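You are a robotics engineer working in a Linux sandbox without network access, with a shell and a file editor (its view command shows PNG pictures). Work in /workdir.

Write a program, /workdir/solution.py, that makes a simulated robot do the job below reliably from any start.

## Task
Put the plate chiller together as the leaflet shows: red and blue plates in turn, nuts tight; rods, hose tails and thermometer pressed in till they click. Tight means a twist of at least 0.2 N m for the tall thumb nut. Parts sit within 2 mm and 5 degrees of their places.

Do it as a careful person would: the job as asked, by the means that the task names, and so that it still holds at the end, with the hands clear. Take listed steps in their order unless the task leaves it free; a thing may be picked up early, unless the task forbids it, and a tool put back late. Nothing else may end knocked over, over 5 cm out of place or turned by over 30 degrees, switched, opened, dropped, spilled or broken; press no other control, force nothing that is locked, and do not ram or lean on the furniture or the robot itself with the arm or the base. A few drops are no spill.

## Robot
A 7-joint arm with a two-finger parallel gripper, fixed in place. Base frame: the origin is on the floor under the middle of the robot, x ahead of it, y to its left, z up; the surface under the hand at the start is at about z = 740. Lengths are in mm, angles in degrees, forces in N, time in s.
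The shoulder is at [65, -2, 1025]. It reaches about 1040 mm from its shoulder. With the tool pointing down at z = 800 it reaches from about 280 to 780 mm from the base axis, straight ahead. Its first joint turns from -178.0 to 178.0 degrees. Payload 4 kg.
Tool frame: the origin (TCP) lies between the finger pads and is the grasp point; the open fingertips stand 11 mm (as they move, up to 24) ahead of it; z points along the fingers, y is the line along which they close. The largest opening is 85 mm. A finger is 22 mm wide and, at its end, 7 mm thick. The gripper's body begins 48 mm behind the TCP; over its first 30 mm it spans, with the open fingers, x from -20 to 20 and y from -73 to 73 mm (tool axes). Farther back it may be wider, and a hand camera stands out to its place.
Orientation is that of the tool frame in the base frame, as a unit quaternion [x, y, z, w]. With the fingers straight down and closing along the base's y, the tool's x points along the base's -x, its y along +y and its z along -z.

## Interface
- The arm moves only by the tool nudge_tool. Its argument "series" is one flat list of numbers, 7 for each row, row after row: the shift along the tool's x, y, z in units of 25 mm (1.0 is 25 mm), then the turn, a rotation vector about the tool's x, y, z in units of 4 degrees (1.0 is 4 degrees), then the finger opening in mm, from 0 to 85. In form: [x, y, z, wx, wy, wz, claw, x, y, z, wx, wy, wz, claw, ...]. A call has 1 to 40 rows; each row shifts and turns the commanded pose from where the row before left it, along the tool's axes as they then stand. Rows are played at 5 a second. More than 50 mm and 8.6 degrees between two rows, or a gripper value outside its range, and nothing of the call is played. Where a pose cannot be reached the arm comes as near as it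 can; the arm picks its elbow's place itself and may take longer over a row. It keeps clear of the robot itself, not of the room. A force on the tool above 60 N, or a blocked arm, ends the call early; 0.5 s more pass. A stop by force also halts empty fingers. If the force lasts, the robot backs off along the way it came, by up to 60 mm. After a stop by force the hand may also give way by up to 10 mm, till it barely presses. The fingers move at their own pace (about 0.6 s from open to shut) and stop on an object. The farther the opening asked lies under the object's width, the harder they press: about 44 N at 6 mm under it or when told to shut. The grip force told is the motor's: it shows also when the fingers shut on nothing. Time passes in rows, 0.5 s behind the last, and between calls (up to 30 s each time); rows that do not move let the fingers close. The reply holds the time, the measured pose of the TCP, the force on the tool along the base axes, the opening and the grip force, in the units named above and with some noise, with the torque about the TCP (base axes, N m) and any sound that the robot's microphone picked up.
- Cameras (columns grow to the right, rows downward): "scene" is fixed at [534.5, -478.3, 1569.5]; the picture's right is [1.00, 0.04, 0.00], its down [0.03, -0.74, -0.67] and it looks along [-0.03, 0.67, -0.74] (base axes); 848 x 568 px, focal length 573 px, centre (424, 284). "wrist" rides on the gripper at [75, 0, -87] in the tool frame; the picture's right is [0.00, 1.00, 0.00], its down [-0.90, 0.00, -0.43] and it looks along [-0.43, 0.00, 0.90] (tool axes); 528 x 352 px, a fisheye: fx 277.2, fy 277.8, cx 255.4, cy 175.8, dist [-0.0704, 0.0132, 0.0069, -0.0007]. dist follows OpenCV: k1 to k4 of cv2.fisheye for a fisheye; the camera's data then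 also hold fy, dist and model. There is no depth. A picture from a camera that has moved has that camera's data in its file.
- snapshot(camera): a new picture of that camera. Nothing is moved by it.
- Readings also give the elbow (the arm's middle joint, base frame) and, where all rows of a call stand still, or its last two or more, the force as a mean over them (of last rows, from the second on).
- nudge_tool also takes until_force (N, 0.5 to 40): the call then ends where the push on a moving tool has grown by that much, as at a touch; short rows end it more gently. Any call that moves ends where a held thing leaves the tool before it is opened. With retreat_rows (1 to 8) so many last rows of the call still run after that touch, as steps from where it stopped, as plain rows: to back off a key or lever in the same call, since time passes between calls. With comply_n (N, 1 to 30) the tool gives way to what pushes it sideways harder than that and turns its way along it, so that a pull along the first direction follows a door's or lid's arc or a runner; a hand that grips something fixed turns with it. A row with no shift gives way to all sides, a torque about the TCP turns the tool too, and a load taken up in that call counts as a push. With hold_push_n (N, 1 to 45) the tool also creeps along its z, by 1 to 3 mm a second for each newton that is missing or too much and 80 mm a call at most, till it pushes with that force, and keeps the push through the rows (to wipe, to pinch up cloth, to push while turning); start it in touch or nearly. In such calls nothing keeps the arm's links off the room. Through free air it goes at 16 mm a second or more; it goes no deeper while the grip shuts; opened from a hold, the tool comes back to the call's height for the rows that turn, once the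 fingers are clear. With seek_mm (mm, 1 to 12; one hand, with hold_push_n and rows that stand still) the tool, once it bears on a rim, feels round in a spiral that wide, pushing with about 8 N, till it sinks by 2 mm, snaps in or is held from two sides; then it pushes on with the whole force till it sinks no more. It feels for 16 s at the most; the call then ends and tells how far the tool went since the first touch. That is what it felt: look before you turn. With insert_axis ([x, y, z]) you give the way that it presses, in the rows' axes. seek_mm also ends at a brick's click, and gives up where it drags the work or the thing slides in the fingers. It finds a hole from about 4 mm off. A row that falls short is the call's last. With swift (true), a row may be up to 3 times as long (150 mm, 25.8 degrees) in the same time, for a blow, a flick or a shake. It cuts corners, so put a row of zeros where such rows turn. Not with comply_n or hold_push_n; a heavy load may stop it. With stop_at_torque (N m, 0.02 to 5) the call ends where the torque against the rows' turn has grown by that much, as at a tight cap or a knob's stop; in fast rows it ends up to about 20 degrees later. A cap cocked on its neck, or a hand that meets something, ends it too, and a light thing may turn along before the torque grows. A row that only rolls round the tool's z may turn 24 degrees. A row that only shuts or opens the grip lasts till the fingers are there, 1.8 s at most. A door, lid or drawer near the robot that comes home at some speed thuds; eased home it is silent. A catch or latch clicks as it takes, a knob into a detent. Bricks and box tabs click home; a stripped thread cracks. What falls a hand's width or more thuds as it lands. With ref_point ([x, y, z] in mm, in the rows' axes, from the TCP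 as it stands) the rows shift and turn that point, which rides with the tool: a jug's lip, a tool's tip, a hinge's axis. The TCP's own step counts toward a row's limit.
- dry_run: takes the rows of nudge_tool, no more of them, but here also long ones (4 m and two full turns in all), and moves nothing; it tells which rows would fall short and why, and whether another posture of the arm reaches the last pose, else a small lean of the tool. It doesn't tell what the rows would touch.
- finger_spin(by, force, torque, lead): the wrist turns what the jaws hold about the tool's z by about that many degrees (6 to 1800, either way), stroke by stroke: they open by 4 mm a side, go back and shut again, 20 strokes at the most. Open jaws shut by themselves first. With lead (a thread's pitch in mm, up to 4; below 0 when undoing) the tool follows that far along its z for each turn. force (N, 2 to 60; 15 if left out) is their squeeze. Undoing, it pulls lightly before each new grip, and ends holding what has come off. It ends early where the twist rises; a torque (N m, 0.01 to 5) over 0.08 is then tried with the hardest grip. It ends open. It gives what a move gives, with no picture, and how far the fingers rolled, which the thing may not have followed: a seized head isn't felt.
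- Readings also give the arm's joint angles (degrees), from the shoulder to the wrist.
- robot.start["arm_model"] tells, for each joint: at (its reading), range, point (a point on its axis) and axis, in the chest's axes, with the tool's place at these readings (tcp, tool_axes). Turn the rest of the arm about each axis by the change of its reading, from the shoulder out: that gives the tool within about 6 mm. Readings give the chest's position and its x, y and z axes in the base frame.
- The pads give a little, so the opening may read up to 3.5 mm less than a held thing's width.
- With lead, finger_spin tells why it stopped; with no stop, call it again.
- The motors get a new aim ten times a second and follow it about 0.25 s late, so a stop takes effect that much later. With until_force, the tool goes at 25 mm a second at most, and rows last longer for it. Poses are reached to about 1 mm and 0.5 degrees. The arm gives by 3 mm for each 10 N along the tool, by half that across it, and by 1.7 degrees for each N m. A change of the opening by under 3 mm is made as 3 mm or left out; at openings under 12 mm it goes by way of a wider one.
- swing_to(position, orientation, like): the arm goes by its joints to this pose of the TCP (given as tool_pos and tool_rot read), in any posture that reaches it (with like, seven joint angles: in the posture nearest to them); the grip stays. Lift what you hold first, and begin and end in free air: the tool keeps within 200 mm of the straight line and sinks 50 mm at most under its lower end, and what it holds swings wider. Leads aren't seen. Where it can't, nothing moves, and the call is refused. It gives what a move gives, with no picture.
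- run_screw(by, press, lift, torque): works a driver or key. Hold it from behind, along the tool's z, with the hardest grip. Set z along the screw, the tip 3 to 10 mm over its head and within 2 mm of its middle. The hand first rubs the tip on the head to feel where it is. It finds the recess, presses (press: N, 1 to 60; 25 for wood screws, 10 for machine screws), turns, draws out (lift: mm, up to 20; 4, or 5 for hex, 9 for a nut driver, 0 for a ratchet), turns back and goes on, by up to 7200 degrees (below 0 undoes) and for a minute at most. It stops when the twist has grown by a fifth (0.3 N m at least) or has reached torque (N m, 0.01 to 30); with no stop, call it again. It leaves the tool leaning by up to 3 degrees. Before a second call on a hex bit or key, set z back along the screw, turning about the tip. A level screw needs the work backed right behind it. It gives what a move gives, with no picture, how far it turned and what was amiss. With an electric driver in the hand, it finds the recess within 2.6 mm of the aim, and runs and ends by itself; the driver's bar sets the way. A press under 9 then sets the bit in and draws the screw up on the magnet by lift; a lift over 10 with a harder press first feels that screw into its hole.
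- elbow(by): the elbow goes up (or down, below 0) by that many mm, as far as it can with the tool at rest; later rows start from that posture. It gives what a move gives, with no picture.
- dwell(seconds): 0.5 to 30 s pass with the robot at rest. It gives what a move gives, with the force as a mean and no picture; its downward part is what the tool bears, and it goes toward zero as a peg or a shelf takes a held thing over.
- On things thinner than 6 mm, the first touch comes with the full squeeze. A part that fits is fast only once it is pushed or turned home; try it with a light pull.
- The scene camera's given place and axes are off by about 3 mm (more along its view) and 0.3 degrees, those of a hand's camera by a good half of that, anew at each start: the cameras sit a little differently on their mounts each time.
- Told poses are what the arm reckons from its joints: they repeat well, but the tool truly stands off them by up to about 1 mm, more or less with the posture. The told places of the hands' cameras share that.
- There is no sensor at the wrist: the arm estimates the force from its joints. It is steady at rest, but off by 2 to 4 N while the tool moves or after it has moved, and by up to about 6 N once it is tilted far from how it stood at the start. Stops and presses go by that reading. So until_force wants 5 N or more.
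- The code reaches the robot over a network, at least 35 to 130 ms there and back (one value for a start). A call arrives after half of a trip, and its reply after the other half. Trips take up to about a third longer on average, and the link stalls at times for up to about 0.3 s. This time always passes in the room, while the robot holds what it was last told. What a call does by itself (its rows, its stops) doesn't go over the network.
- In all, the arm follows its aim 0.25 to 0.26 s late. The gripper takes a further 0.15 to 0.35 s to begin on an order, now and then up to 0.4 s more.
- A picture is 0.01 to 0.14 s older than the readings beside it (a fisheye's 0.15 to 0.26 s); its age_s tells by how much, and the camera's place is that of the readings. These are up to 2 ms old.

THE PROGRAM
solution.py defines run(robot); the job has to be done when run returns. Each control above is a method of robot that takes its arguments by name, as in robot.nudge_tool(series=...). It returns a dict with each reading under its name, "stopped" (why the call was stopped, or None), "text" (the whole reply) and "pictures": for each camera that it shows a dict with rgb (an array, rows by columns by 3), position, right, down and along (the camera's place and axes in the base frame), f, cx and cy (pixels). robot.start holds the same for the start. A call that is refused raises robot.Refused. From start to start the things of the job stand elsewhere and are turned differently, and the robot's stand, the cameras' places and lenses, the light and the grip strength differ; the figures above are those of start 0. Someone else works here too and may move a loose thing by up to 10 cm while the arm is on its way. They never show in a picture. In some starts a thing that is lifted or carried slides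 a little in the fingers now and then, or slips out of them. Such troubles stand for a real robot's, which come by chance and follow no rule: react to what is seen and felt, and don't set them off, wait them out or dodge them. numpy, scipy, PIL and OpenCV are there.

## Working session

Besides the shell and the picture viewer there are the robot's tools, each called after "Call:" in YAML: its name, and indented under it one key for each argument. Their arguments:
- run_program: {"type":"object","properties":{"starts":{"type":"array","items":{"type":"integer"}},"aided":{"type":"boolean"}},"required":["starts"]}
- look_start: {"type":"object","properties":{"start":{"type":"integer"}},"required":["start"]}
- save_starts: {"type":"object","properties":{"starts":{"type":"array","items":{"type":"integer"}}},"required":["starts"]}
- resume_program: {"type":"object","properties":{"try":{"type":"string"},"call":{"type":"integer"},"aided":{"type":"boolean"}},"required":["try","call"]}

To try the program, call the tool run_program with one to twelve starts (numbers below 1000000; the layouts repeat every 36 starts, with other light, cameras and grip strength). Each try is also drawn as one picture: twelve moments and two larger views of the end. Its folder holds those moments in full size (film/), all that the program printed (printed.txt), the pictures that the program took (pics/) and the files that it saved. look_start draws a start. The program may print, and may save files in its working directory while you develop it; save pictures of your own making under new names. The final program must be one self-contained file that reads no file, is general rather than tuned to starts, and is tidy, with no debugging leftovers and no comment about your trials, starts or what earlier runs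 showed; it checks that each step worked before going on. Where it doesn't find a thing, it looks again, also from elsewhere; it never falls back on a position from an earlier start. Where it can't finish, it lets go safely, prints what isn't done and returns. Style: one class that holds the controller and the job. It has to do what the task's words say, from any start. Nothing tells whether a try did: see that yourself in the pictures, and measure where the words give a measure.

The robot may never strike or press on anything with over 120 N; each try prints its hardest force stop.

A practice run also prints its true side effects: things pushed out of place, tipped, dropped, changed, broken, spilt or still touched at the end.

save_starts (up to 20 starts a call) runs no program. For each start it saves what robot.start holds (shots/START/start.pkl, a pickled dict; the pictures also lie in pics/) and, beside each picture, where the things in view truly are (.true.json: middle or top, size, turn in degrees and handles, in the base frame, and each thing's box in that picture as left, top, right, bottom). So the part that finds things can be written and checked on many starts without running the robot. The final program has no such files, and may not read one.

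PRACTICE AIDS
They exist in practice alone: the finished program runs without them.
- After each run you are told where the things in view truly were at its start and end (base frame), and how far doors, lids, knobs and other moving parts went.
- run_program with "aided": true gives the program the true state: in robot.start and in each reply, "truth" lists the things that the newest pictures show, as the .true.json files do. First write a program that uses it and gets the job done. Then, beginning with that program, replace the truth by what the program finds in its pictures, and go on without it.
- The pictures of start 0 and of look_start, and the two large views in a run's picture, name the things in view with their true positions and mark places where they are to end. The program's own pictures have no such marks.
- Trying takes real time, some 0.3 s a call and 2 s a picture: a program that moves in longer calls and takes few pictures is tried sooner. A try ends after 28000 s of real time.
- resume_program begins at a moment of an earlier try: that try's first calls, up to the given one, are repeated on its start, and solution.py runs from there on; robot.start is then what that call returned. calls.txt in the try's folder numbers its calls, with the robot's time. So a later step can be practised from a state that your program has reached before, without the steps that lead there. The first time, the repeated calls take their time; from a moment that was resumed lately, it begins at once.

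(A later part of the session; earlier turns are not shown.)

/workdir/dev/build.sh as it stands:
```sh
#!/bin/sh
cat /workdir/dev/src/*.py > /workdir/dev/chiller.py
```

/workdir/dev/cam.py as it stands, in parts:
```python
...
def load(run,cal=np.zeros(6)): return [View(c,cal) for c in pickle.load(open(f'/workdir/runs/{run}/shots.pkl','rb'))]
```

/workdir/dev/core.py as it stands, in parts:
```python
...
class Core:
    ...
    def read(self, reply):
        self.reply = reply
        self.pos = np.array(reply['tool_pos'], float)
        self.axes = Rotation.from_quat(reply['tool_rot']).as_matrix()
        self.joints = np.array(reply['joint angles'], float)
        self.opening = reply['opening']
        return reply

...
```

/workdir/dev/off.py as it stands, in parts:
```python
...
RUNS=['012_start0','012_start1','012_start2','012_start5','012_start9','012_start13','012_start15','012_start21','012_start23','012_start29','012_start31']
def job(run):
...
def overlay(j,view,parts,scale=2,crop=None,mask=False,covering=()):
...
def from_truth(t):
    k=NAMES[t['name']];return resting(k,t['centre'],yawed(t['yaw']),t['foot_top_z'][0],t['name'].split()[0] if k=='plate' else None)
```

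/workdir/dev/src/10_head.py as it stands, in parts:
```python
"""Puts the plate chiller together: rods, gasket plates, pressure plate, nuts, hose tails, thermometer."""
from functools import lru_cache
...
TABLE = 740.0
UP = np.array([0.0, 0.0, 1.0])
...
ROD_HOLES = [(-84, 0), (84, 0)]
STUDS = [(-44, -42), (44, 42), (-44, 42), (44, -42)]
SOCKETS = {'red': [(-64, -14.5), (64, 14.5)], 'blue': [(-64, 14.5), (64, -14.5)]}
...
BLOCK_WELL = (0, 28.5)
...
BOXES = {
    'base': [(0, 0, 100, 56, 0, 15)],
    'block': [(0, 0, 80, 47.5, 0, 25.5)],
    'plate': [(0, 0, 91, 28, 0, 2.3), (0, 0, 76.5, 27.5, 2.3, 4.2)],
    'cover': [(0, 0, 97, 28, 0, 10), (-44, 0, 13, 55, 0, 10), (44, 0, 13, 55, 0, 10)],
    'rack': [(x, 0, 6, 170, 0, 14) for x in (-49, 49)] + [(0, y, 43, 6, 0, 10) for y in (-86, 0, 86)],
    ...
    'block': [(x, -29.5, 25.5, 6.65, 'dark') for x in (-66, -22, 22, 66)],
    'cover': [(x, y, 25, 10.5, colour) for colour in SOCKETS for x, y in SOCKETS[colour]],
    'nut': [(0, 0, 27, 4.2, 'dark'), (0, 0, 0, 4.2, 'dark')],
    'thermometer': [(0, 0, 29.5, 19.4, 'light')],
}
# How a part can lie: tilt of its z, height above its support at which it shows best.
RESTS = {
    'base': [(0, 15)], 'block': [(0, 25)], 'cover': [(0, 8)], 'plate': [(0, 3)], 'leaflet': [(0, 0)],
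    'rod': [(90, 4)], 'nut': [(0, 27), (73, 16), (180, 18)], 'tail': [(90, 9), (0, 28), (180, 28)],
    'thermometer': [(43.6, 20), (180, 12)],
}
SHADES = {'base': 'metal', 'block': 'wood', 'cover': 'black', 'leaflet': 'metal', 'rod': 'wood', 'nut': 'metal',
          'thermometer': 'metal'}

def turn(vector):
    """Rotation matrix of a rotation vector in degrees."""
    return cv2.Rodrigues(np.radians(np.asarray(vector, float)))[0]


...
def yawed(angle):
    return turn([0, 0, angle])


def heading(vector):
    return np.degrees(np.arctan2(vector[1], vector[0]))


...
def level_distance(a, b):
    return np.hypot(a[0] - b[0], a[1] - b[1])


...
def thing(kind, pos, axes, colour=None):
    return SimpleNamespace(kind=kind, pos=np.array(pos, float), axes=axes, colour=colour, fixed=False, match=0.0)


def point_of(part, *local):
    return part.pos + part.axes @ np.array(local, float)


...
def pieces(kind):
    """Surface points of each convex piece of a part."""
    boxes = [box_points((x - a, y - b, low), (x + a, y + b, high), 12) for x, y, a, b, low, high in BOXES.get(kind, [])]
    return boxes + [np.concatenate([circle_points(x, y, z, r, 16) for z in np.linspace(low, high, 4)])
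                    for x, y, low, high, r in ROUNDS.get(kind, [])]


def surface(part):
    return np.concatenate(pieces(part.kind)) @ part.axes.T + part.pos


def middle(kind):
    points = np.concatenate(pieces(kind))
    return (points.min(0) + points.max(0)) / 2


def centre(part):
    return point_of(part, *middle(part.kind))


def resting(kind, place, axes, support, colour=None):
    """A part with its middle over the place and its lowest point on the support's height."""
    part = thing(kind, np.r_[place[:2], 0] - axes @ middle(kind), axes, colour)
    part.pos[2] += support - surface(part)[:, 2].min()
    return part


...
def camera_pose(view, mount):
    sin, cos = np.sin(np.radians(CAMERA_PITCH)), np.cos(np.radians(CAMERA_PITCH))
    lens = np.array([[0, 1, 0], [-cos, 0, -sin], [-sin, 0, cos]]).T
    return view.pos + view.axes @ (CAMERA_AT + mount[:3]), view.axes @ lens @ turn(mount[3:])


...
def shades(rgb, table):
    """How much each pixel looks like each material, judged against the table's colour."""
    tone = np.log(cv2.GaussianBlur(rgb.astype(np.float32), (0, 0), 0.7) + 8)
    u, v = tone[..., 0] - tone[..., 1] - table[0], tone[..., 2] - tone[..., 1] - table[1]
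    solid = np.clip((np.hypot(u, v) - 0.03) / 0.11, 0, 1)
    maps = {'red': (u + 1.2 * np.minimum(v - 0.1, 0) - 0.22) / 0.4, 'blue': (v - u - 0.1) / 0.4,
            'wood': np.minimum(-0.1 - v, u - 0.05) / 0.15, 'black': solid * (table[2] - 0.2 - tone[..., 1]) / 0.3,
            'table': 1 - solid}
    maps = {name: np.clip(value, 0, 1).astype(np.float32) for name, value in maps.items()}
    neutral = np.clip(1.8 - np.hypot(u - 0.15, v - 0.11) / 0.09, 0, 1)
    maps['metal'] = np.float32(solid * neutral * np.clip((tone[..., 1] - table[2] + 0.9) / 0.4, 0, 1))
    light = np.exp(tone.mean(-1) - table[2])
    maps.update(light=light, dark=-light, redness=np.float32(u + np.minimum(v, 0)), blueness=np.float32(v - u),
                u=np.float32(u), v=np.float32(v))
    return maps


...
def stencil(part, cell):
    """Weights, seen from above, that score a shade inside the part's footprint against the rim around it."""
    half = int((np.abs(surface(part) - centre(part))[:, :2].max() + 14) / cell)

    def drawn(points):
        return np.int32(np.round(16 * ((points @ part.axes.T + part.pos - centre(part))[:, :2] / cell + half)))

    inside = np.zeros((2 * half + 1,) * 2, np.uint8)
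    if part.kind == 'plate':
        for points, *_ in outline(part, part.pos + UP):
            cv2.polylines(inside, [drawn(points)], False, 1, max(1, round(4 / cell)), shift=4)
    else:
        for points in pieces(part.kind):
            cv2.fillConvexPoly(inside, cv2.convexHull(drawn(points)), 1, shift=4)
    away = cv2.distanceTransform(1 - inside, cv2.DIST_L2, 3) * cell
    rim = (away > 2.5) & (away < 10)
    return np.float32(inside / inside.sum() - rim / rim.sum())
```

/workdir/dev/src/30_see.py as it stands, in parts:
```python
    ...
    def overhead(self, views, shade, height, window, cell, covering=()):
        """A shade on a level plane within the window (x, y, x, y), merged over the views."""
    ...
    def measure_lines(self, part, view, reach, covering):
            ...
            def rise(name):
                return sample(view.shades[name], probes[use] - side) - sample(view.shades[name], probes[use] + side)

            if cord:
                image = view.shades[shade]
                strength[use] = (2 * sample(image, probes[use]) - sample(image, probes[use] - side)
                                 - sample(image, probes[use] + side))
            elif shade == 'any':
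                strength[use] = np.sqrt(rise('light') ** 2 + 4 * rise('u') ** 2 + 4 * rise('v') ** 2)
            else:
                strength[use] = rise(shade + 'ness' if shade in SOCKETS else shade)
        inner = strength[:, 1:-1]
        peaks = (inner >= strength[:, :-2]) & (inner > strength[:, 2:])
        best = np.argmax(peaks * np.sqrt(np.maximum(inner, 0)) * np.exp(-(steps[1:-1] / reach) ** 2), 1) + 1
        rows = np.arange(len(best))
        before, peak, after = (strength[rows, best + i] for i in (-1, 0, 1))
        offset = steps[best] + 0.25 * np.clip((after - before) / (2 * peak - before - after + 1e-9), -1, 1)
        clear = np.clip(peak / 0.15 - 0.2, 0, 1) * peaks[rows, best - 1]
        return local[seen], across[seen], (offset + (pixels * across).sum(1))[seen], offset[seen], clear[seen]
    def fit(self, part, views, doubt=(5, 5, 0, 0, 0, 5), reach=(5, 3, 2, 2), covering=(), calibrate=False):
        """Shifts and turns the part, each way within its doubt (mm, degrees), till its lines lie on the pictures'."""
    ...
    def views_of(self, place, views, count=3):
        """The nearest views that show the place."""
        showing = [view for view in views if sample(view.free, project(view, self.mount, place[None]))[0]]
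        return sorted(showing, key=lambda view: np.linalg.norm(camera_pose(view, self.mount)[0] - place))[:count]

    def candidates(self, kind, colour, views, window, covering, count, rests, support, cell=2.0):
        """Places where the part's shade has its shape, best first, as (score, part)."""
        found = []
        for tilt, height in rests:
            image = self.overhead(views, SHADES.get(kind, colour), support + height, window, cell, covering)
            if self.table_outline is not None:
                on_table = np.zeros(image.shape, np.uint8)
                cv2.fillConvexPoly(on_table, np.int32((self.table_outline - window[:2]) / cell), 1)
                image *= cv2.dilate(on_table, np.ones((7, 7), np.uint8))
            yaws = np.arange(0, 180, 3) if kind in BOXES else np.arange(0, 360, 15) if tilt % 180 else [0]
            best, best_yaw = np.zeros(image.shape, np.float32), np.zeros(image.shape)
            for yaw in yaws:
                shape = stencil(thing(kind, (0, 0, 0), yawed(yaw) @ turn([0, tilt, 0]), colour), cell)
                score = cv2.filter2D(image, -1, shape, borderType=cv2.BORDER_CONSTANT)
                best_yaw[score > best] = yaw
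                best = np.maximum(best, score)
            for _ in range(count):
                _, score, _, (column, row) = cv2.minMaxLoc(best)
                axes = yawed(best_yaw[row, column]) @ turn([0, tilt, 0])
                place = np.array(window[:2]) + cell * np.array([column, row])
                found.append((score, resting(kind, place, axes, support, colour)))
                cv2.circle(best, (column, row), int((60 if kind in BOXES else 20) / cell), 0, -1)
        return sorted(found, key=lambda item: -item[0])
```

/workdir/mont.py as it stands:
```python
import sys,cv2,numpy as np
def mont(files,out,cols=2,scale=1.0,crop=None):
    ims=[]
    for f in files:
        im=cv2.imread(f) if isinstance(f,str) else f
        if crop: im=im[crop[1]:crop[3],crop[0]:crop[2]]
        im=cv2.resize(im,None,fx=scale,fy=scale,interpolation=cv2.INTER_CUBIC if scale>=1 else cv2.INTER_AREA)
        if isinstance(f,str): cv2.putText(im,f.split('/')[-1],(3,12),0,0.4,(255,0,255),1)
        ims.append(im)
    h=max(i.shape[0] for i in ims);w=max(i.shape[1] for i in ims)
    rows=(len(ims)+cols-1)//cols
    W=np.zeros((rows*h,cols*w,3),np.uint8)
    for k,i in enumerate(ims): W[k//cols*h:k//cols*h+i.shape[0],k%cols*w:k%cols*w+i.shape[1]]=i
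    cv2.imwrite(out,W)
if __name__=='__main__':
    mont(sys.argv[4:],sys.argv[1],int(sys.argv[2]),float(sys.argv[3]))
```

View /workdir/v/a.png

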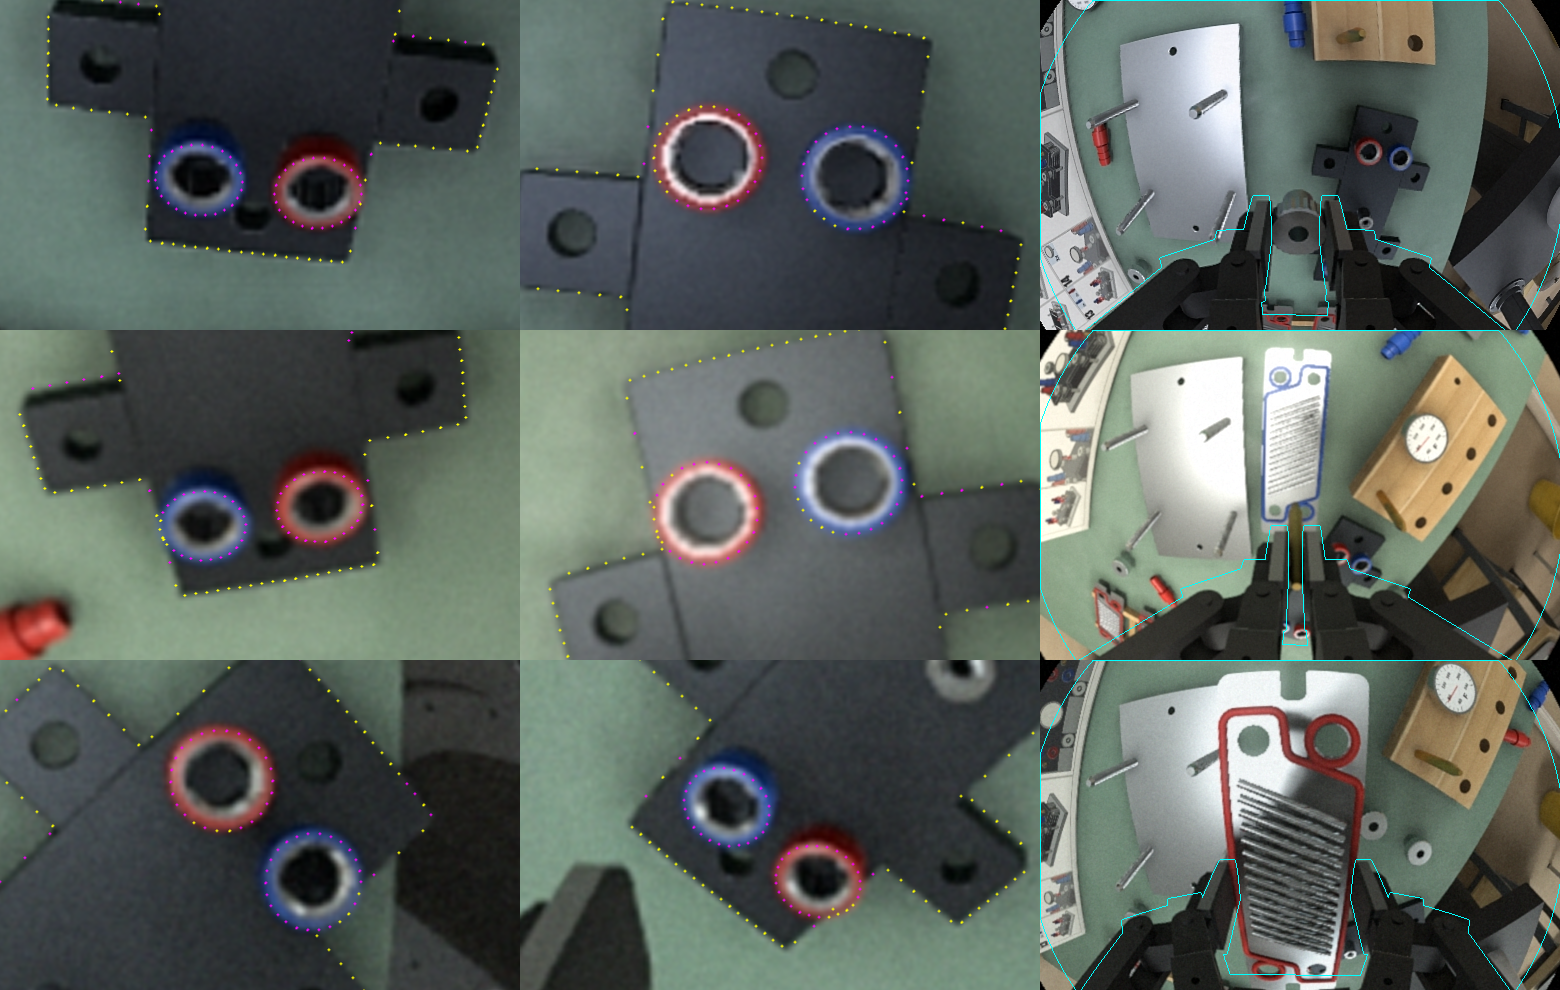

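```bash
cd /workdir/dev; python3 - <<'E'
p='src/10_head.py';s=open(p).read()
s=s.replace("""    'cover': [(x, y, 25, 10.5, colour) for colour in SOCKETS for x, y in SOCKETS[colour]],
""","""    'cover': ([(x, y, 24, 6.6, 'dark') for x, y in SOCKETS['red'] + SOCKETS['blue']] + [(0, 0, 28, 7, 'any')]
              + [(x, y, 10, 4.9, 'any') for x, y in STUDS + ROD_HOLES]),
""")
s=s.replace("""SHADES = {'base': 'metal', 'block': 'wood', 'cover': 'black', 'leaflet': 'metal', 'rod': 'wood', 'nut': 'metal',
          'thermometer': 'metal'}""","""SHADES = {'base': 'grey', 'block': 'wood', 'cover': 'grey', 'rod': 'wood', 'nut': 'grey', 'thermometer': 'grey'}""")
s=s.replace(" 'plate': [(0, 3)], 'leaflet': [(0, 0)],"," 'plate': [(0, 3)],")
a=s.index("    maps = {'red': (u");b=s.index("    light = np.exp")
s=s[:a]+"""    maps = {'red': (u + 1.2 * np.minimum(v - 0.1, 0) - 0.22) / 0.4, 'blue': (v - u - 0.1) / 0.4,
            'wood': np.minimum(-0.1 - v, u - 0.05) / 0.15, 'table': 1 - solid,
            'grey': np.minimum(solid, 2 - np.hypot(u - 0.14, v - 0.13) / 0.09)}
    maps = {name: np.clip(value, 0, 1).astype(np.float32) for name, value in maps.items()}
"""+s[b:]
open(p,'w').write(s)
p='src/30_see.py';s=open(p).read()
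s=s.replace("strength[use] = rise(shade + 'ness' if shade in SOCKETS else shade)","strength[use] = rise(shade)")
s+='''
    def find(self, kind, colour, views, window, count=1, rests=None, support=TABLE, covering=None):
        """Up to so many parts of a kind in the window that are not known yet, best first."""
        covering = self.parts if covering is None else covering
        found = []
        for score, guess in self.candidates(kind, colour, views, window, covering, count + 1, rests or RESTS[kind], support):
            if score < LEAST_SCORE[kind]:
                break
            near = self.views_of(centre(guess), views)
            upright = abs(guess.axes[2, 2]) > 0.99 and kind not in BOXES
            turns = [0] if upright or kind in ('base', 'cover', 'plate') else range(0, 360, 180 if kind in ('block', 'tail', 'rod') else 30)
            trials = [resting(kind, centre(guess), yawed(angle) @ guess.axes, support, colour) for angle in turns]
            for part in trials if near else []:
                self.fit(part, near, (4, 4, 0, 0, 0, 0 if upright else 10), covering=covering)
            part = max(trials, key=lambda trial: trial.match)
            part.score = score
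            if part.match > LEAST_MATCH[kind]:
                found.append(part)
        result = []
        for part in sorted(found, key=lambda part: -part.score - part.match):
            if all(level_distance(centre(part), centre(other)) > (50 if kind in BOXES else 18) for other in result):
                result.append(part)
        return result[:count]

    def find_table(self, views):
        reach = np.array([-1000, -1000, 1000, 1000])
        window = np.tile(self.shoulder[:2], 2) + reach
        green = np.uint8(self.overhead(views, 'table', TABLE, window, 5.0) > 0.6)
        green = cv2.morphologyEx(cv2.morphologyEx(green, cv2.MORPH_OPEN, np.ones((3, 3))), cv2.MORPH_CLOSE, np.ones((9, 9)))
        border = max(cv2.findContours(green, cv2.RETR_EXTERNAL, cv2.CHAIN_APPROX_NONE)[0], key=cv2.contourArea)
        self.table_outline = cv2.convexHull(border)[:, 0] * 5.0 + window[:2]

    def table_window(self):
        return np.r_[self.table_outline.min(0) - 30, self.table_outline.max(0) + 30]

    def find_leaflet(self, views):
        """The leaflet, by its lower edge: a long pale strip with the table before it and at both ends."""
        window, cell = self.table_window(), 4.0
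        pale = self.overhead(views, 'grey', TABLE + 8, window, cell)
        green = self.overhead(views, 'table', TABLE + 8, window, cell)
        grid = np.stack(np.meshgrid(*[np.arange(-62, 63) * cell] * 2), -1)
        best = (0, None)
        for yaw in range(0, 360, 2):
            x, y = np.moveaxis(grid @ yawed(yaw)[:2, :2], -1, 0)
            strip = (abs(x) < 210) & (y > 2) & (y < 26)
            front = (abs(x) < 210) & (y < -2) & (y > -18)
            ends = (abs(x) > 216) & (abs(x) < 240) & (abs(y) < 20)
            score = (cv2.filter2D(pale, -1, np.float32(strip / strip.sum()))
                     * cv2.filter2D(green, -1, np.float32(front / front.sum() + 0.5 * ends / ends.sum())))
            _, top, _, spot = cv2.minMaxLoc(score)
            if top > best[0]:
                best = top, thing('leaflet', np.r_[window[:2] + cell * np.array(spot), TABLE], yawed(yaw) @ turn([-28.7, 0, 0]))
        leaflet = best[1]
        leaflet.score = best[0]
        self.fit(leaflet, self.views_of(leaflet.pos, views), (8, 8, 0, 0, 0, 3), (8, 5, 3, 2))
        return leaflet
'''
open(p,'w').write(s)
p='src/10_head.py';s=open(p).read()
s=s.replace("SHADES = {","""LEAST_SCORE = {'base': 0.3, 'block': 0.3, 'cover': 0.3, 'plate': 0.1, 'rod': 0.2, 'nut': 0.2, 'tail': 0.3, 'thermometer': 0.3}
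LEAST_MATCH = {'base': 0.1, 'block': 0.1, 'cover': 0.1, 'plate': 0.1, 'rod': 0.1, 'nut': 0.1, 'tail': 0.1, 'thermometer': 0.1}
SHADES = {""")
open(p,'w').write(s)
E
./build.sh
cat > /tmp/a.py <<'E'
import sys; sys.path.insert(0,'/workdir/dev')
from off import *
ims=[]
for run in RUNS:
    j,W,st=job(run);S=W[:7];t0=time.time()
    T=[from_truth(t) for t in st['truth']]
    j.find_table(S);lf=j.find_leaflet(S);j.parts=[lf];win=j.table_window()
    def rep(ps):
        o=[]
        for p in ps:
            e=min([level_distance(centre(p),centre(t)) for t in T if t.kind==p.kind] or [-1])
            o.append('%.2f/%.2f'%(p.score,p.match)+(' e%.0f'%e if e>=0 else ''))
        return ps[0].kind[:4]+' '+', '.join(o) if ps else 'NONE'
    out=[run,rep([lf])]
    for k,c,n,sup in [('cover',None,1,740),('base',None,1,740),('block',None,1,740),('plate','red',4,754),('plate','blue',4,754),('tail','red',2,740),('tail','blue',2,740),('thermometer',None,1,740),('nut',None,4,740)]:
        ps=j.find(k,c,S,win,n+1,RESTS[k][:1],sup)
        if k=='cover': j.fit(ps[0],W[7:10],reach=(8,6,4,3,2,2),calibrate=True)
        if k=='thermometer':
            b=[p for p in j.parts if p.kind=='block'][0];th=thing(k,point_of(b,*BLOCK_WELL,25.5-17.5),np.eye(3));j.fit(th,j.views_of(th.pos,S),(2,2,4,0,0,0));th.score=th.pos[2]-740;out.append('inblock %.2f z%.1f'%(th.match,th.score))
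            if th.match>.4: ps=[th]+ps
        out.append(rep(ps));j.parts+=ps[:n]
    print(' | '.join(out),'%.0fs'%(time.time()-t0))
    im=np.stack([j.overhead(S,s,755,win,2.0) for s in('blue','grey','red')],-1);im[...,2]+=.6*(w:=j.overhead(S,'wood',755,win,2.0));im[...,1]+=.3*w
    im=np.uint8(np.clip(im,0,1)*200).copy()
    cv2.polylines(im,[np.int32((j.table_outline-win[:2])/2)],True,(255,255,255))
    for p in j.parts:
        for q in pieces(p.kind): cv2.polylines(im,[cv2.convexHull(np.int32(((q@p.axes.T+p.pos)[:,:2]-win[:2])/2))],True,(255,255,255))
    ims.append(im[::-1].copy())
mont(ims,'/workdir/v/a.png',4,.7)
E
python3 /tmp/a.py
```

```text
012_start0 | leaf 1.43/0.58 | cove 0.75/0.73 e0, 0.44/0.23 e456 | base 0.87/0.82 e1, 0.45/0.16 e58 | bloc 0.41/0.64 | plat 0.71/0.81 e1, 0.66/0.78 e1, 0.63/0.80 e1, 0.61/0.79 e1, 0.17/0.21 e59 | plat 0.63/0.75 e0, 0.66/0.71 e0, 0.56/0.76 e1, 0.50/0.74 e0, 0.17/0.18 e63 | tail 0.87/0.56, 0.84/0.55, 0.44/0.32 | tail 0.89/0.57, 0.90/0.55, 0.48/0.29 | inblock 0.11 z7.1 | ther 0.79/0.28, 0.40/0.15 | nut 0.91/0.63 e0, 0.88/0.66 e1, 0.90/0.63 e1, 0.88/0.61 e1, 0.60/0.18 e430 28s
012_start1 | leaf 1.39/0.61 | cove 0.76/0.75 e0, 0.46/0.23 e447 | base 0.82/0.74 e1, 0.42/0.19 e58 | bloc 0.41/0.58 | plat 0.59/0.76 e1, 0.60/0.70 e1, 0.51/0.73 e1, 0.45/0.74 e1, 0.16/0.16 e255 | plat 0.53/0.73 e0, 0.47/0.77 e0, 0.46/0.73 e0, 0.42/0.72 e0 | tail 0.82/0.60, 0.82/0.57, 0.43/0.34 | tail 0.89/0.58, 0.93/0.53, 0.44/0.26 | inblock 0.14 z7.5 | ther 0.79/0.48, 0.54/0.25 | nut 0.89/0.66 e0, 0.85/0.63 e1, 0.88/0.59 e1, 0.86/0.55 e1, 0.59/0.19 e406 25s
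012_start2 | leaf 1.45/0.65 | cove 0.78/0.72 e0, 0.45/0.20 e427 | base 0.90/0.66 e0, 0.50/0.17 e60 | bloc 0.40/0.51 | plat 0.57/0.65 e1, 0.54/0.66 e1, 0.52/0.64 e1, 0.48/0.62 e1, 0.14/0.10 e220 | plat 0.49/0.61 e1, 0.43/0.64 e0, 0.40/0.61 e1, 0.41/0.58 e0, 0.15/0.15 e180 | tail 0.84/0.56, 0.80/0.52, 0.44/0.27 | tail 0.89/0.56, 0.86/0.52, 0.45/0.25 | inblock 0.08 z7.7 | ther 0.50/0.50, 0.41/0.31 | nut 0.91/0.62 e0, 0.89/0.63 e1, 0.90/0.62 e1, 0.85/0.62 e1, 0.48/0.27 e502 14s
012_start5 | leaf 1.44/0.61 | cove 0.76/0.73 e1, 0.47/0.25 e431 | base 0.90/0.75 e1, 0.45/0.16 e60 | bloc 0.41/0.60 | plat 0.64/0.76 e1, 0.63/0.74 e1, 0.50/0.72 e1, 0.49/0.73 e1, 0.17/0.15 e76 | plat 0.55/0.72 e2, 0.47/0.71 e1, 0.46/0.70 e1, 0.44/0.71 e1, 0.15/0.15 e177 | tail 0.80/0.53, 0.79/0.51, 0.44/0.26 | tail 0.85/0.57, 0.88/0.50, 0.46/0.29 | inblock 0.12 z7.6 | ther 0.61/0.48, 0.41/0.27 | nut 0.91/0.65 e1, 0.93/0.58 e2, 0.88/0.58 e1, 0.89/0.55 e1, 0.51/0.22 e411 15s
012_start9 | leaf 1.39/0.56 | cove 0.75/0.70 e0, 0.43/0.19 e447 | base 0.84/0.72 e0, 0.46/0.21 e60 | bloc 0.39/0.58 | plat 0.68/0.76 e1, 0.56/0.70 e1, 0.49/0.67 e1, 0.46/0.69 e1, 0.16/0.18 e129 | plat 0.60/0.72 e1, 0.46/0.64 e2, 0.46/0.62 e1, 0.39/0.60 e2, 0.16/0.12 e249 | tail 0.81/0.53, 0.80/0.51, 0.42/0.37 | tail 0.89/0.55, 0.82/0.55, 0.47/0.26 | inblock 0.11 z8.1 | ther 0.81/0.27, 0.40/0.20 | nut 0.90/0.62 e2, 0.87/0.58 e1, 0.86/0.57 e1, 0.86/0.57 e2, 0.66/0.22 e140 20s
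012_start13 | leaf 1.39/0.57 | cove 0.75/0.67 e1, 0.44/0.21 e426 | base 0.89/0.69 e1, 0.45/0.16 e59 | bloc 0.34/0.56 | plat 0.57/0.69 e2, 0.50/0.64 e1, 0.47/0.66 e1, 0.46/0.60 e0, 0.20/0.16 e113 | plat 0.53/0.66 e0, 0.51/0.65 e1, 0.45/0.60 e0, 0.45/0.60 e0, 0.25/0.21 e67 | tail 0.76/0.54, 0.77/0.50, 0.43/0.30 | tail 0.89/0.53, 0.83/0.52, 0.44/0.40 | inblock 0.47 z7.8 | ther 7.80/0.47, 0.46/0.18, 0.41/0.15 | nut 0.91/0.58 e1, 0.88/0.58 e1, 0.85/0.59 e1, 0.74/0.62 e1, 0.65/0.27 e276 20s
012_start15 | leaf 1.38/0.55 | cove 0.70/0.71 e1, 0.45/0.20 e466 | base 0.85/0.66 e1, 0.49/0.14 e59 | bloc 0.43/0.57 | plat 0.64/0.76 e0, 0.55/0.74 e1, 0.47/0.71 e1, 0.51/0.63 e1, 0.15/0.17 e61 | plat 0.59/0.66 e2, 0.52/0.65 e2, 0.43/0.68 e2, 0.40/0.60 e2, 0.15/0.10 e193 | tail 0.82/0.55, 0.81/0.55, 0.42/0.31 | tail 0.88/0.48, 0.74/0.54, 0.48/0.27 | inblock 0.13 z7.8 | ther 0.75/0.26, 0.41/0.15 | nut 0.82/0.64 e2, 0.79/0.66 e1, 0.90/0.51 e1, 0.86/0.53 e1, 0.42/0.21 e296 18s
012_start21 | leaf 1.43/0.66 | cove 0.70/0.70 e1, 0.46/0.23 e525 | base 0.89/0.80 e0, 0.48/0.19 e60 | bloc 0.36/0.56 | plat 0.60/0.74 e1, 0.57/0.71 e0, 0.54/0.71 e0, 0.55/0.67 e0, 0.17/0.19 e221 | plat 0.57/0.74 e1, 0.55/0.72 e0, 0.52/0.68 e0, 0.48/0.69 e0, 0.19/0.17 e111 | tail 0.87/0.55, 0.80/0.57, 0.42/0.41 | tail 0.88/0.55, 0.86/0.57, 0.49/0.26 | inblock 0.47 z9.6 | ther 9.58/0.47, 0.44/0.19, 0.44/0.14 | nut 0.91/0.64 e0, 0.92/0.64 e0, 0.84/0.63 e0, 0.81/0.62 e1, 0.54/0.19 e367 23s
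012_start23 | leaf 1.45/0.55 | cove 0.73/0.65 e1, 0.44/0.19 e512 | base 0.86/0.66 e1, 0.46/0.15 e61 | bloc 0.43/0.51 | plat 0.58/0.70 e0, 0.51/0.63 e1, 0.47/0.64 e1, 0.45/0.48 e1, 0.15/0.16 e351 | plat 0.51/0.61 e1, 0.45/0.59 e0, 0.43/0.61 e0, 0.38/0.52 e1, 0.16/0.22 e173 | tail 0.77/0.54, 0.77/0.48, 0.50/0.35 | tail 0.84/0.49, 0.80/0.52, 0.45/0.27 | inblock 0.11 z7.5 | ther 0.77/0.50, 0.50/0.18 | nut 0.85/0.62 e1, 0.88/0.56 e0, 0.91/0.54 e0, 0.86/0.50 e1, 0.61/0.19 e232 30s
012_start29 | leaf 1.42/0.57 | cove 0.72/0.64 e1, 0.43/0.18 e507 | base 0.79/0.64 e1, 0.42/0.17 e64 | bloc 0.39/0.46 | plat 0.50/0.62 e3, 0.45/0.57 e2, 0.45/0.53 e2, 0.43/0.54 e2, 0.14/0.17 e229 | plat 0.53/0.62 e1, 0.40/0.55 e2, 0.34/0.53 e2, 0.29/0.50 e2 | tail 0.76/0.53, 0.78/0.44, 0.41/0.25 | tail 0.89/0.54, 0.89/0.44, 0.47/0.19 | inblock 0.11 z7.8 | ther 0.53/0.53, 0.42/0.15 | nut 0.92/0.58 e1, 0.88/0.59 e1, 0.87/0.57 e1, 0.90/0.53 e2, 0.59/0.16 e322 30s
012_start31 | leaf 1.41/0.54 | cove 0.75/0.73 e1, 0.45/0.24 e496 | base 0.92/0.76 e1, 0.49/0.16 e57 | bloc 0.42/0.54 | plat 0.56/0.69 e0, 0.61/0.62 e1, 0.54/0.68 e0, 0.55/0.64 e1, 0.22/0.19 e114 | plat 0.54/0.70 e0, 0.54/0.66 e1, 0.50/0.60 e1, 0.44/0.57 e1, 0.15/0.22 e282 | tail 0.83/0.57, 0.84/0.49, 0.45/0.32 | tail 0.90/0.55, 0.86/0.55, 0.45/0.28 | inblock 0.09 z8.5 | ther 0.50/0.48, 0.41/0.14 | nut 0.91/0.59 e0, 0.91/0.58 e0, 0.92/0.56 e0, 0.90/0.58 e1, 0.56/0.20 e257 26s
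```

View /workdir/v/a.png

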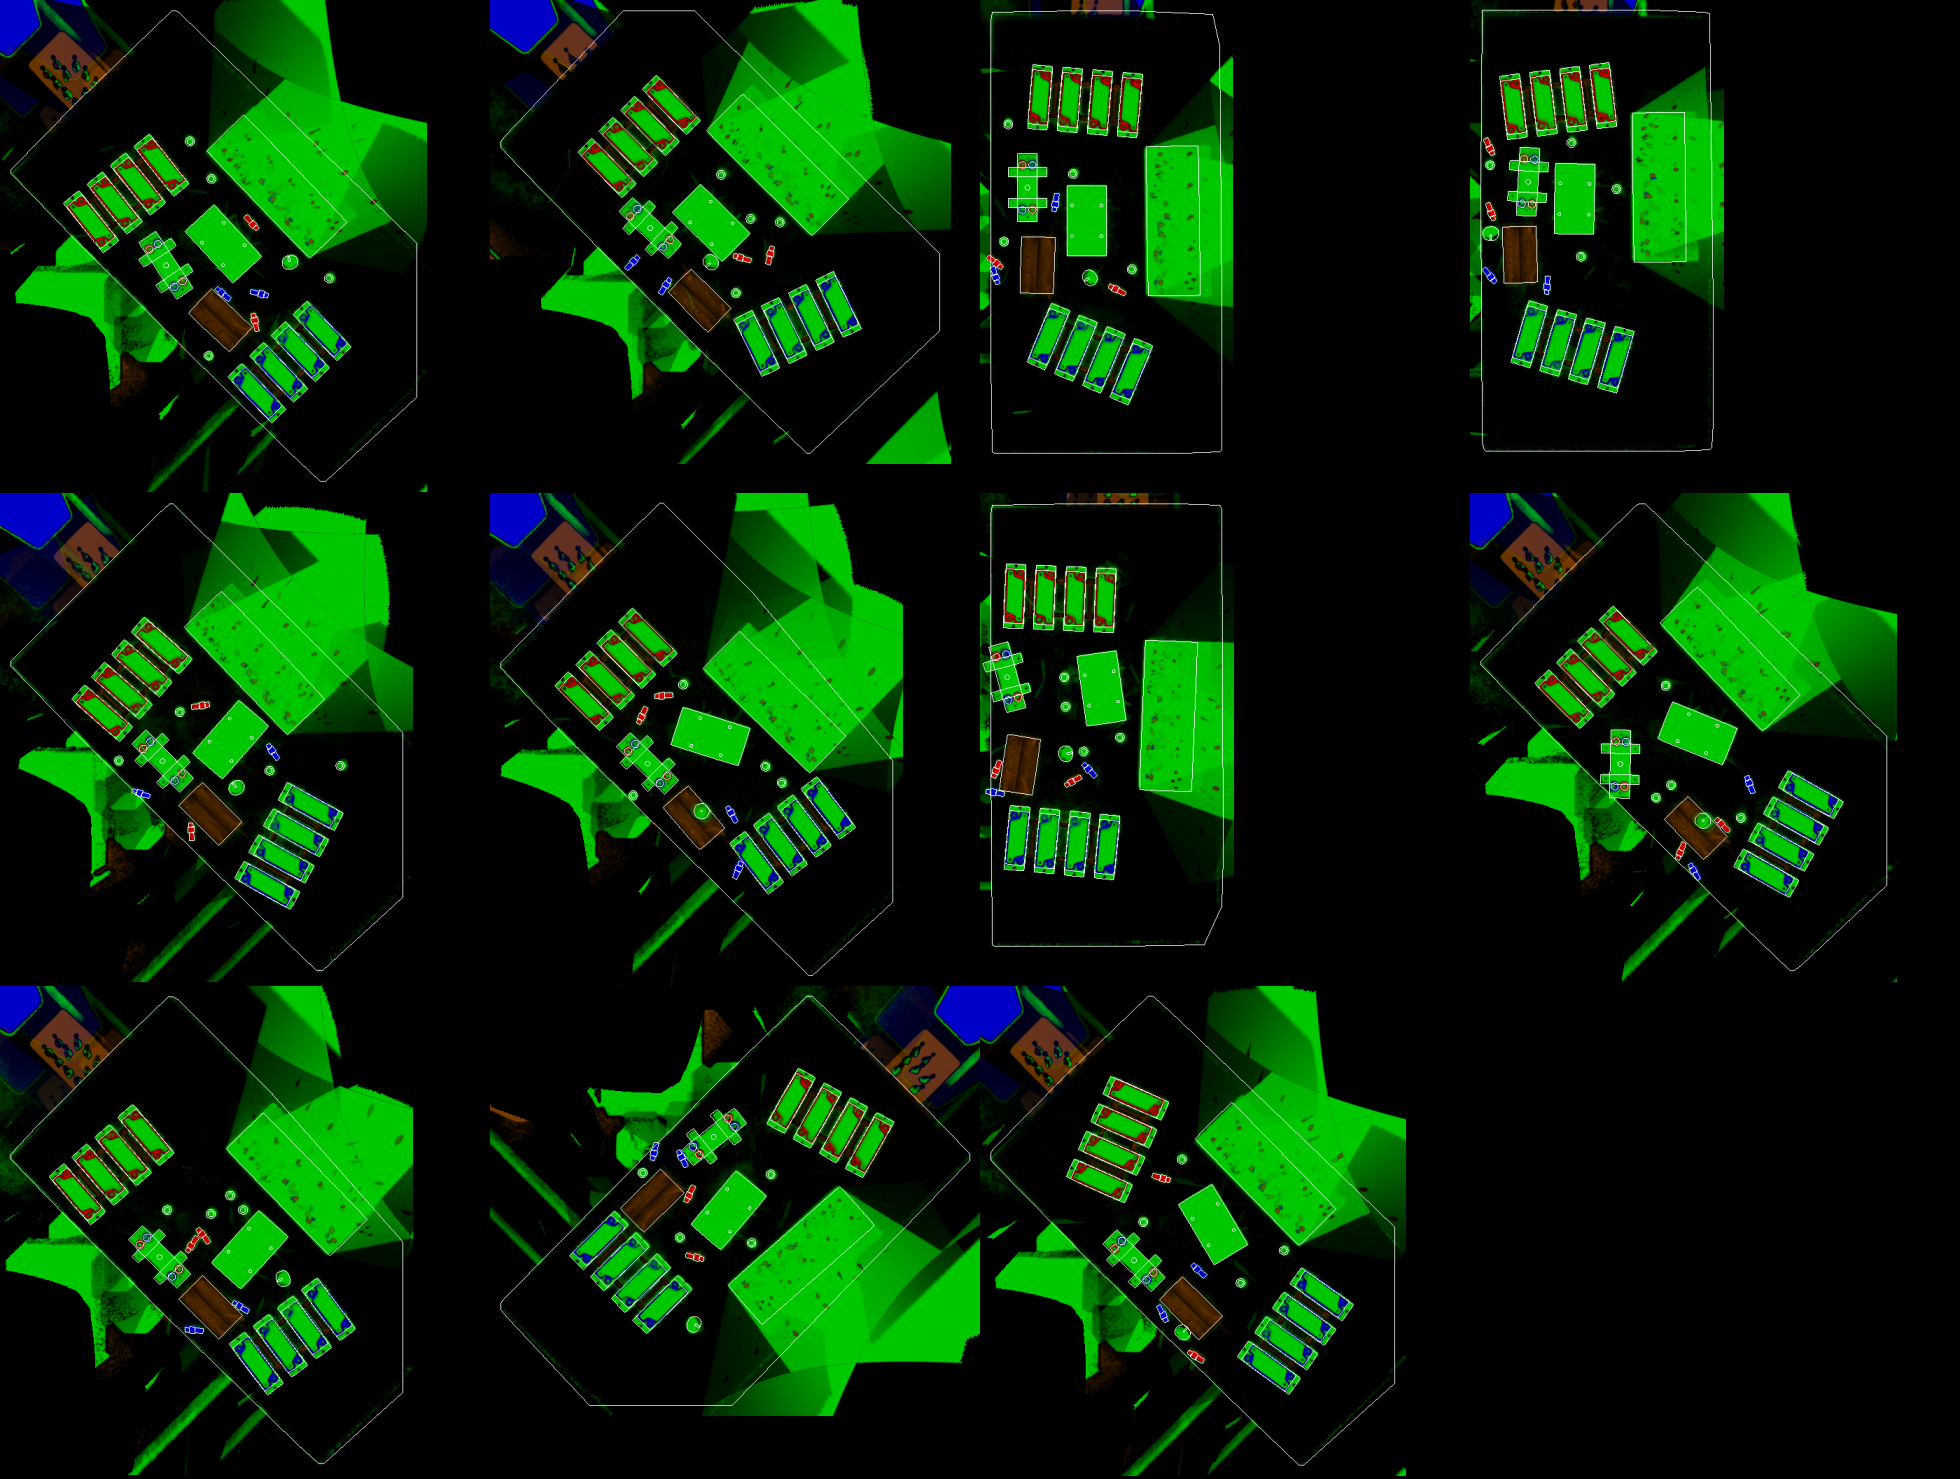

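```bash
cd /workdir/dev; sed -i "s/'wood': np.minimum(-0.1 - v, u - 0.05) \/ 0.15/'wood': np.minimum(-0.02 - v, u - 0.1) \/ 0.1/" src/10_head.py; ./build.sh
cat > stock.py <<'E'
from off import *
def stock(run,cache=True):
    import os
    j,W,st=job(run);S=W[:7];f=f'/tmp/stock_{run}.pkl'
    if cache and os.path.exists(f):
        j.parts,j.mount,j.table_outline=pickle.load(open(f,'rb'));return j,W,st
    j.find_table(S);lf=j.find_leaflet(S);j.parts=[lf];win=j.table_window()
    for k,c,n,sup in [('cover',None,1,740),('base',None,1,740),('block',None,1,740),('plate','red',4,754),('plate','blue',4,754),('tail','red',2,740),('tail','blue',2,740),('thermometer',None,1,740),('nut',None,4,740)]:
        ps=j.find(k,c,S,win,n,RESTS[k][:1],sup)
        if k=='cover': j.fit(ps[0],W[7:10],reach=(8,6,4,3,2,2),calibrate=True)
        if k=='thermometer':
            b=[p for p in j.parts if p.kind=='block'][0];th=thing(k,point_of(b,*BLOCK_WELL,25.5-17.5),np.eye(3));j.fit(th,j.views_of(th.pos,S),(2,2,4,0,0,0));th.score=0
            if th.match>.4: ps=[th]+ps
        j.parts+=ps[:n]
    pickle.dump((j.parts,j.mount,j.table_outline),open(f,'wb'));return j,W,st
E
cat > /tmp/a.py <<'E'
import sys; sys.path.insert(0,'/workdir/dev')
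from stock import *
ims=[]
for run in RUNS:
    j,W,st=stock(run,False)
    th=[p for p in j.parts if p.kind=='thermometer'][0];b=[p for p in j.parts if p.kind=='block'][0]
    print(run,'%.2f %.2f'%(th.match,b.score),[ (((np.array(t['centre'])-b.pos)@b.axes).round(1).tolist()) for t in st['truth'] if 'rod' in t['name']])
    for v in (j.views_of(centre(th),W[:7],3)+j.views_of(centre(th),W[7:],1)):
        im=overlay(j,v,[th],4 if v.tag[:2] in('ou','in') else 2,(centre(th),(160,160)));ims.append(im)
    while len(ims)%4: ims.append(im*0)
mont(ims,'/workdir/v/a.png',8,1.1)
E
python3 /tmp/a.py
```

```text
012_start0 0.28 0.78 [[-65.4, 27.7, 51.0], [66.2, 28.6, 51.0]]
012_start1 0.48 0.86 [[-65.9, 29.3, 51.0], [66.4, 28.7, 51.0]]
012_start2 0.50 0.83 [[-66.2, 28.4, 51.0], [65.8, 29.1, 51.0]]
012_start5 0.48 0.80 [[-65.6, 29.1, 51.0], [66.5, 29.1, 51.0]]
012_start9 0.27 0.77 [[-64.6, 29.0, 51.0], [67.6, 27.8, 51.0]]
012_start13 0.47 0.66 [[-66.0, 27.5, 51.0], [65.8, 28.7, 51.0]]
012_start15 0.26 0.84 [[-65.9, 28.3, 51.0], [66.6, 27.8, 51.0]]
012_start21 0.47 0.68 [[-66.2, 29.1, 51.0], [66.0, 28.6, 51.0]]
012_start23 0.50 0.79 [[-65.6, 29.0, 51.0], [66.0, 29.1, 51.0]]
012_start29 0.53 0.76 [[-67.8, 27.9, 51.0], [64.4, 28.5, 51.0]]
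012_start31 0.48 0.73 [[-66.0, 27.9, 51.0], [66.2, 28.1, 51.0]]
```

View /workdir/v/a.png

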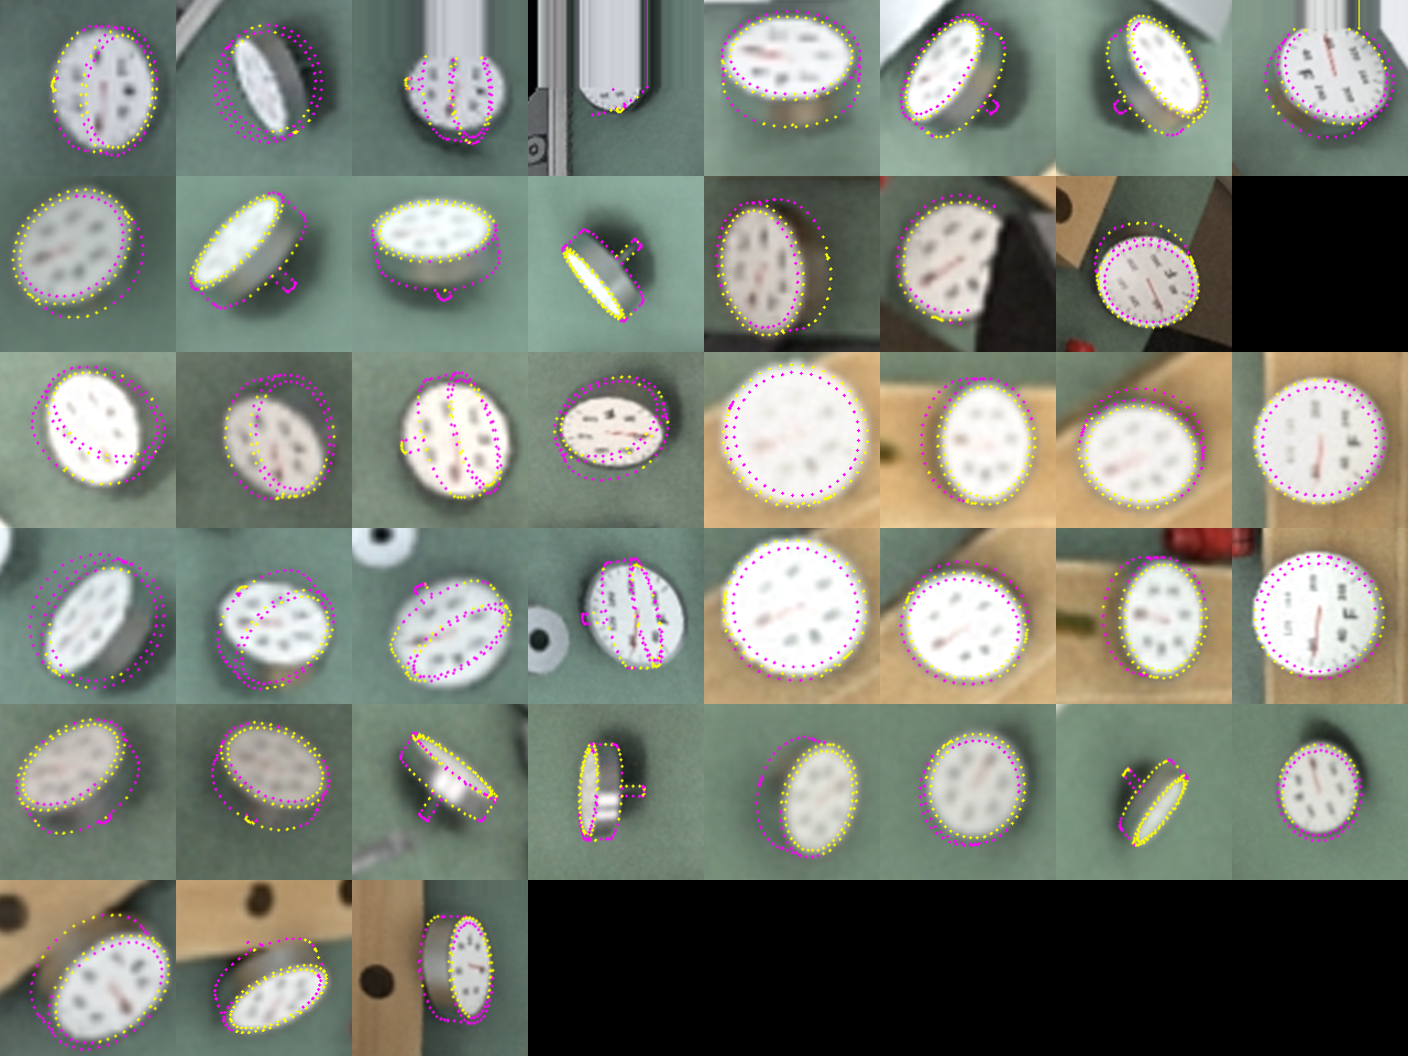

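```bash
cd /workdir/dev; python3 - <<'E'
p='src/10_head.py';s=open(p).read()
a=s.index("# How a part can lie");b=s.index("LEAST_SCORE")
s=s[:a]+"""# How a part can lie: the tilt of its z, and the place along z that shows best from above.
RESTS = {
    'base': [(0, 15)], 'block': [(0, 25)], 'cover': [(0, 8)], 'plate': [(0, 3)], 'rod': [(90, 37)],
    'nut': [(0, 27), (73, 16), (180, 9)], 'tail': [(90, 25), (0, 25), (180, 25)], 'thermometer': [(43.6, 28), (180, 17)],
}
"""+s[b:]
s=s.replace("(0, 0, 29.5, 19.4, 'light')","(0, 0, 29.5, 22, 'light')")
a=s.index("def resting");b=s.index("def gap")
s=s[:a]+'''def resting(kind, place, axes, support, colour=None, anchor=None):
    """A part with its middle (or the anchor on its z) over the place and its lowest point on the support's height."""
    part = thing(kind, np.r_[place[:2], 0] - axes @ (middle(kind) if anchor is None else anchor * UP), axes, colour)
    part.pos[2] += support - surface(part)[:, 2].min()
    return part


'''+s[b:]
s=s.replace("""    half = int((np.abs(surface(part) - centre(part))[:, :2].max() + 14) / cell)""","""    half = int((np.abs(surface(part)[:, :2]).max() + 14) / cell)""")
s=s.replace("((points @ part.axes.T + part.pos - centre(part))[:, :2] / cell + half)","((points @ part.axes.T + part.pos)[:, :2] / cell + half)")
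s=s.replace("""        for points in pieces(part.kind):
            cv2.fillConvexPoly(inside""","""        for points in pieces(part.kind)[part.kind == 'thermometer':]:
            cv2.fillConvexPoly(inside""")
open(p,'w').write(s)
p='src/30_see.py';s=open(p).read()
a=s.index("    def candidates");b=s.index("    def find_table")
s=s[:a]+'''    def candidates(self, kind, colour, views, window, covering, count, rest, support):
        """Places where the part's shade has its shape: score, place, heading."""
        tilt, anchor = rest
        cell = 3.0 if kind in ('base', 'block', 'cover') else 2.0

        def lying(yaw):
            return resting(kind, np.zeros(2), yawed(yaw) @ turn([0, tilt, 0]), support, colour, anchor)

        image = self.overhead(views, SHADES.get(kind, colour), point_of(lying(0), 0, 0, anchor)[2], window, cell, covering)
        on_table = np.zeros(image.shape, np.uint8)
        cv2.fillConvexPoly(on_table, np.int32((self.table_outline - window[:2]) / cell), 1)
        best, best_yaw = np.zeros(image.shape, np.float32), np.zeros(image.shape)
        for yaw in range(0, 180, 4) if kind in BOXES else range(0, 360, 20) if tilt % 180 else [0]:
            score = cv2.filter2D(image, -1, stencil(lying(yaw), cell), borderType=cv2.BORDER_CONSTANT)
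            best_yaw[score > best] = yaw
            best = np.maximum(best, score)
        best *= cv2.dilate(on_table, np.ones((7, 7), np.uint8))
        for _ in range(count):
            _, score, _, (column, row) = cv2.minMaxLoc(best)
            if score > LEAST_SCORE[kind]:
                yield score, window[:2] + cell * np.array([column, row]), best_yaw[row, column]
            cv2.circle(best, (column, row), int((60 if kind in BOXES else 20) / cell), 0, -1)

    def find(self, kind, colour, views, window, count=1, rests=None, support=TABLE, covering=None):
        """Up to so many parts of a kind in the window that are not known yet, best first."""
        covering = self.parts if covering is None else covering
        found = []
        for tilt, anchor in rests or RESTS[kind]:
            round_from_above = kind not in BOXES and not tilt % 180
            turns = 1 if round_from_above else {'block': 2, 'rod': 2, 'tail': 2, 'nut': 8, 'thermometer': 12}.get(kind, 1)
            for score, place, yaw in self.candidates(kind, colour, views, window, covering, count + 1, (tilt, anchor), support):
                near = self.views_of(np.r_[place, support + 15], views)
                trials = [resting(kind, place, yawed(yaw + 360 * i / turns) @ turn([0, tilt, 0]), support, colour, anchor)
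                          for i in range(turns)]
                for part in trials if near else []:
                    self.fit(part, near, (4, 4, 0, 0, 0, 0 if round_from_above else 10), covering=covering)
                part = max(trials, key=lambda trial: trial.match)
                part.score = score
                if part.match > LEAST_MATCH[kind]:
                    found.append(part)
        result = []
        for part in sorted(found, key=lambda part: -part.score * part.match):
            if all(level_distance(centre(part), centre(other)) > (50 if kind in BOXES else 18) for other in result):
                result.append(part)
        return result[:count]

'''+s[b:]
open(p,'w').write(s)
E
./build.sh
cat > /tmp/a.py <<'E'
import sys; sys.path.insert(0,'/workdir/dev')
from stock import *
ims=[]
for run in RUNS:
    t=time.time();j,W,st=stock(run,False)
    th=[p for p in j.parts if p.kind=='thermometer'][0];b=[p for p in j.parts if p.kind=='block'][0]
    print(run,'%.2f %.2f %.0fs'%(th.match,th.score,time.time()-t))
    for v in j.views_of(centre(th),W[:7],1): ims.append(overlay(j,v,[th],4,(centre(th),(160,160))))
    for p in j.parts:
        if p.kind=='tail':
            v=j.views_of(centre(p),W,1)[0]
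            ims.append(overlay(j,v,[p],np.round(np.linalg.norm(camera_pose(v,j.mount)[0]-p.pos)/110,1),(centre(p),(160,160))))
mont(ims,'/workdir/v/a.png',10,1)
E
python3 /tmp/a.py
```

```text
012_start0 0.51 0.78 16s
012_start1 0.54 0.79 15s
012_start2 0.49 0.74 10s
012_start5 0.52 0.61 9s
012_start9 0.39 0.81 14s
012_start13 0.46 0.00 13s
012_start15 0.47 0.75 16s
012_start21 0.53 0.00 20s
012_start23 0.50 0.77 14s
012_start29 0.50 0.77 14s
012_start31 0.51 0.66 15s
```

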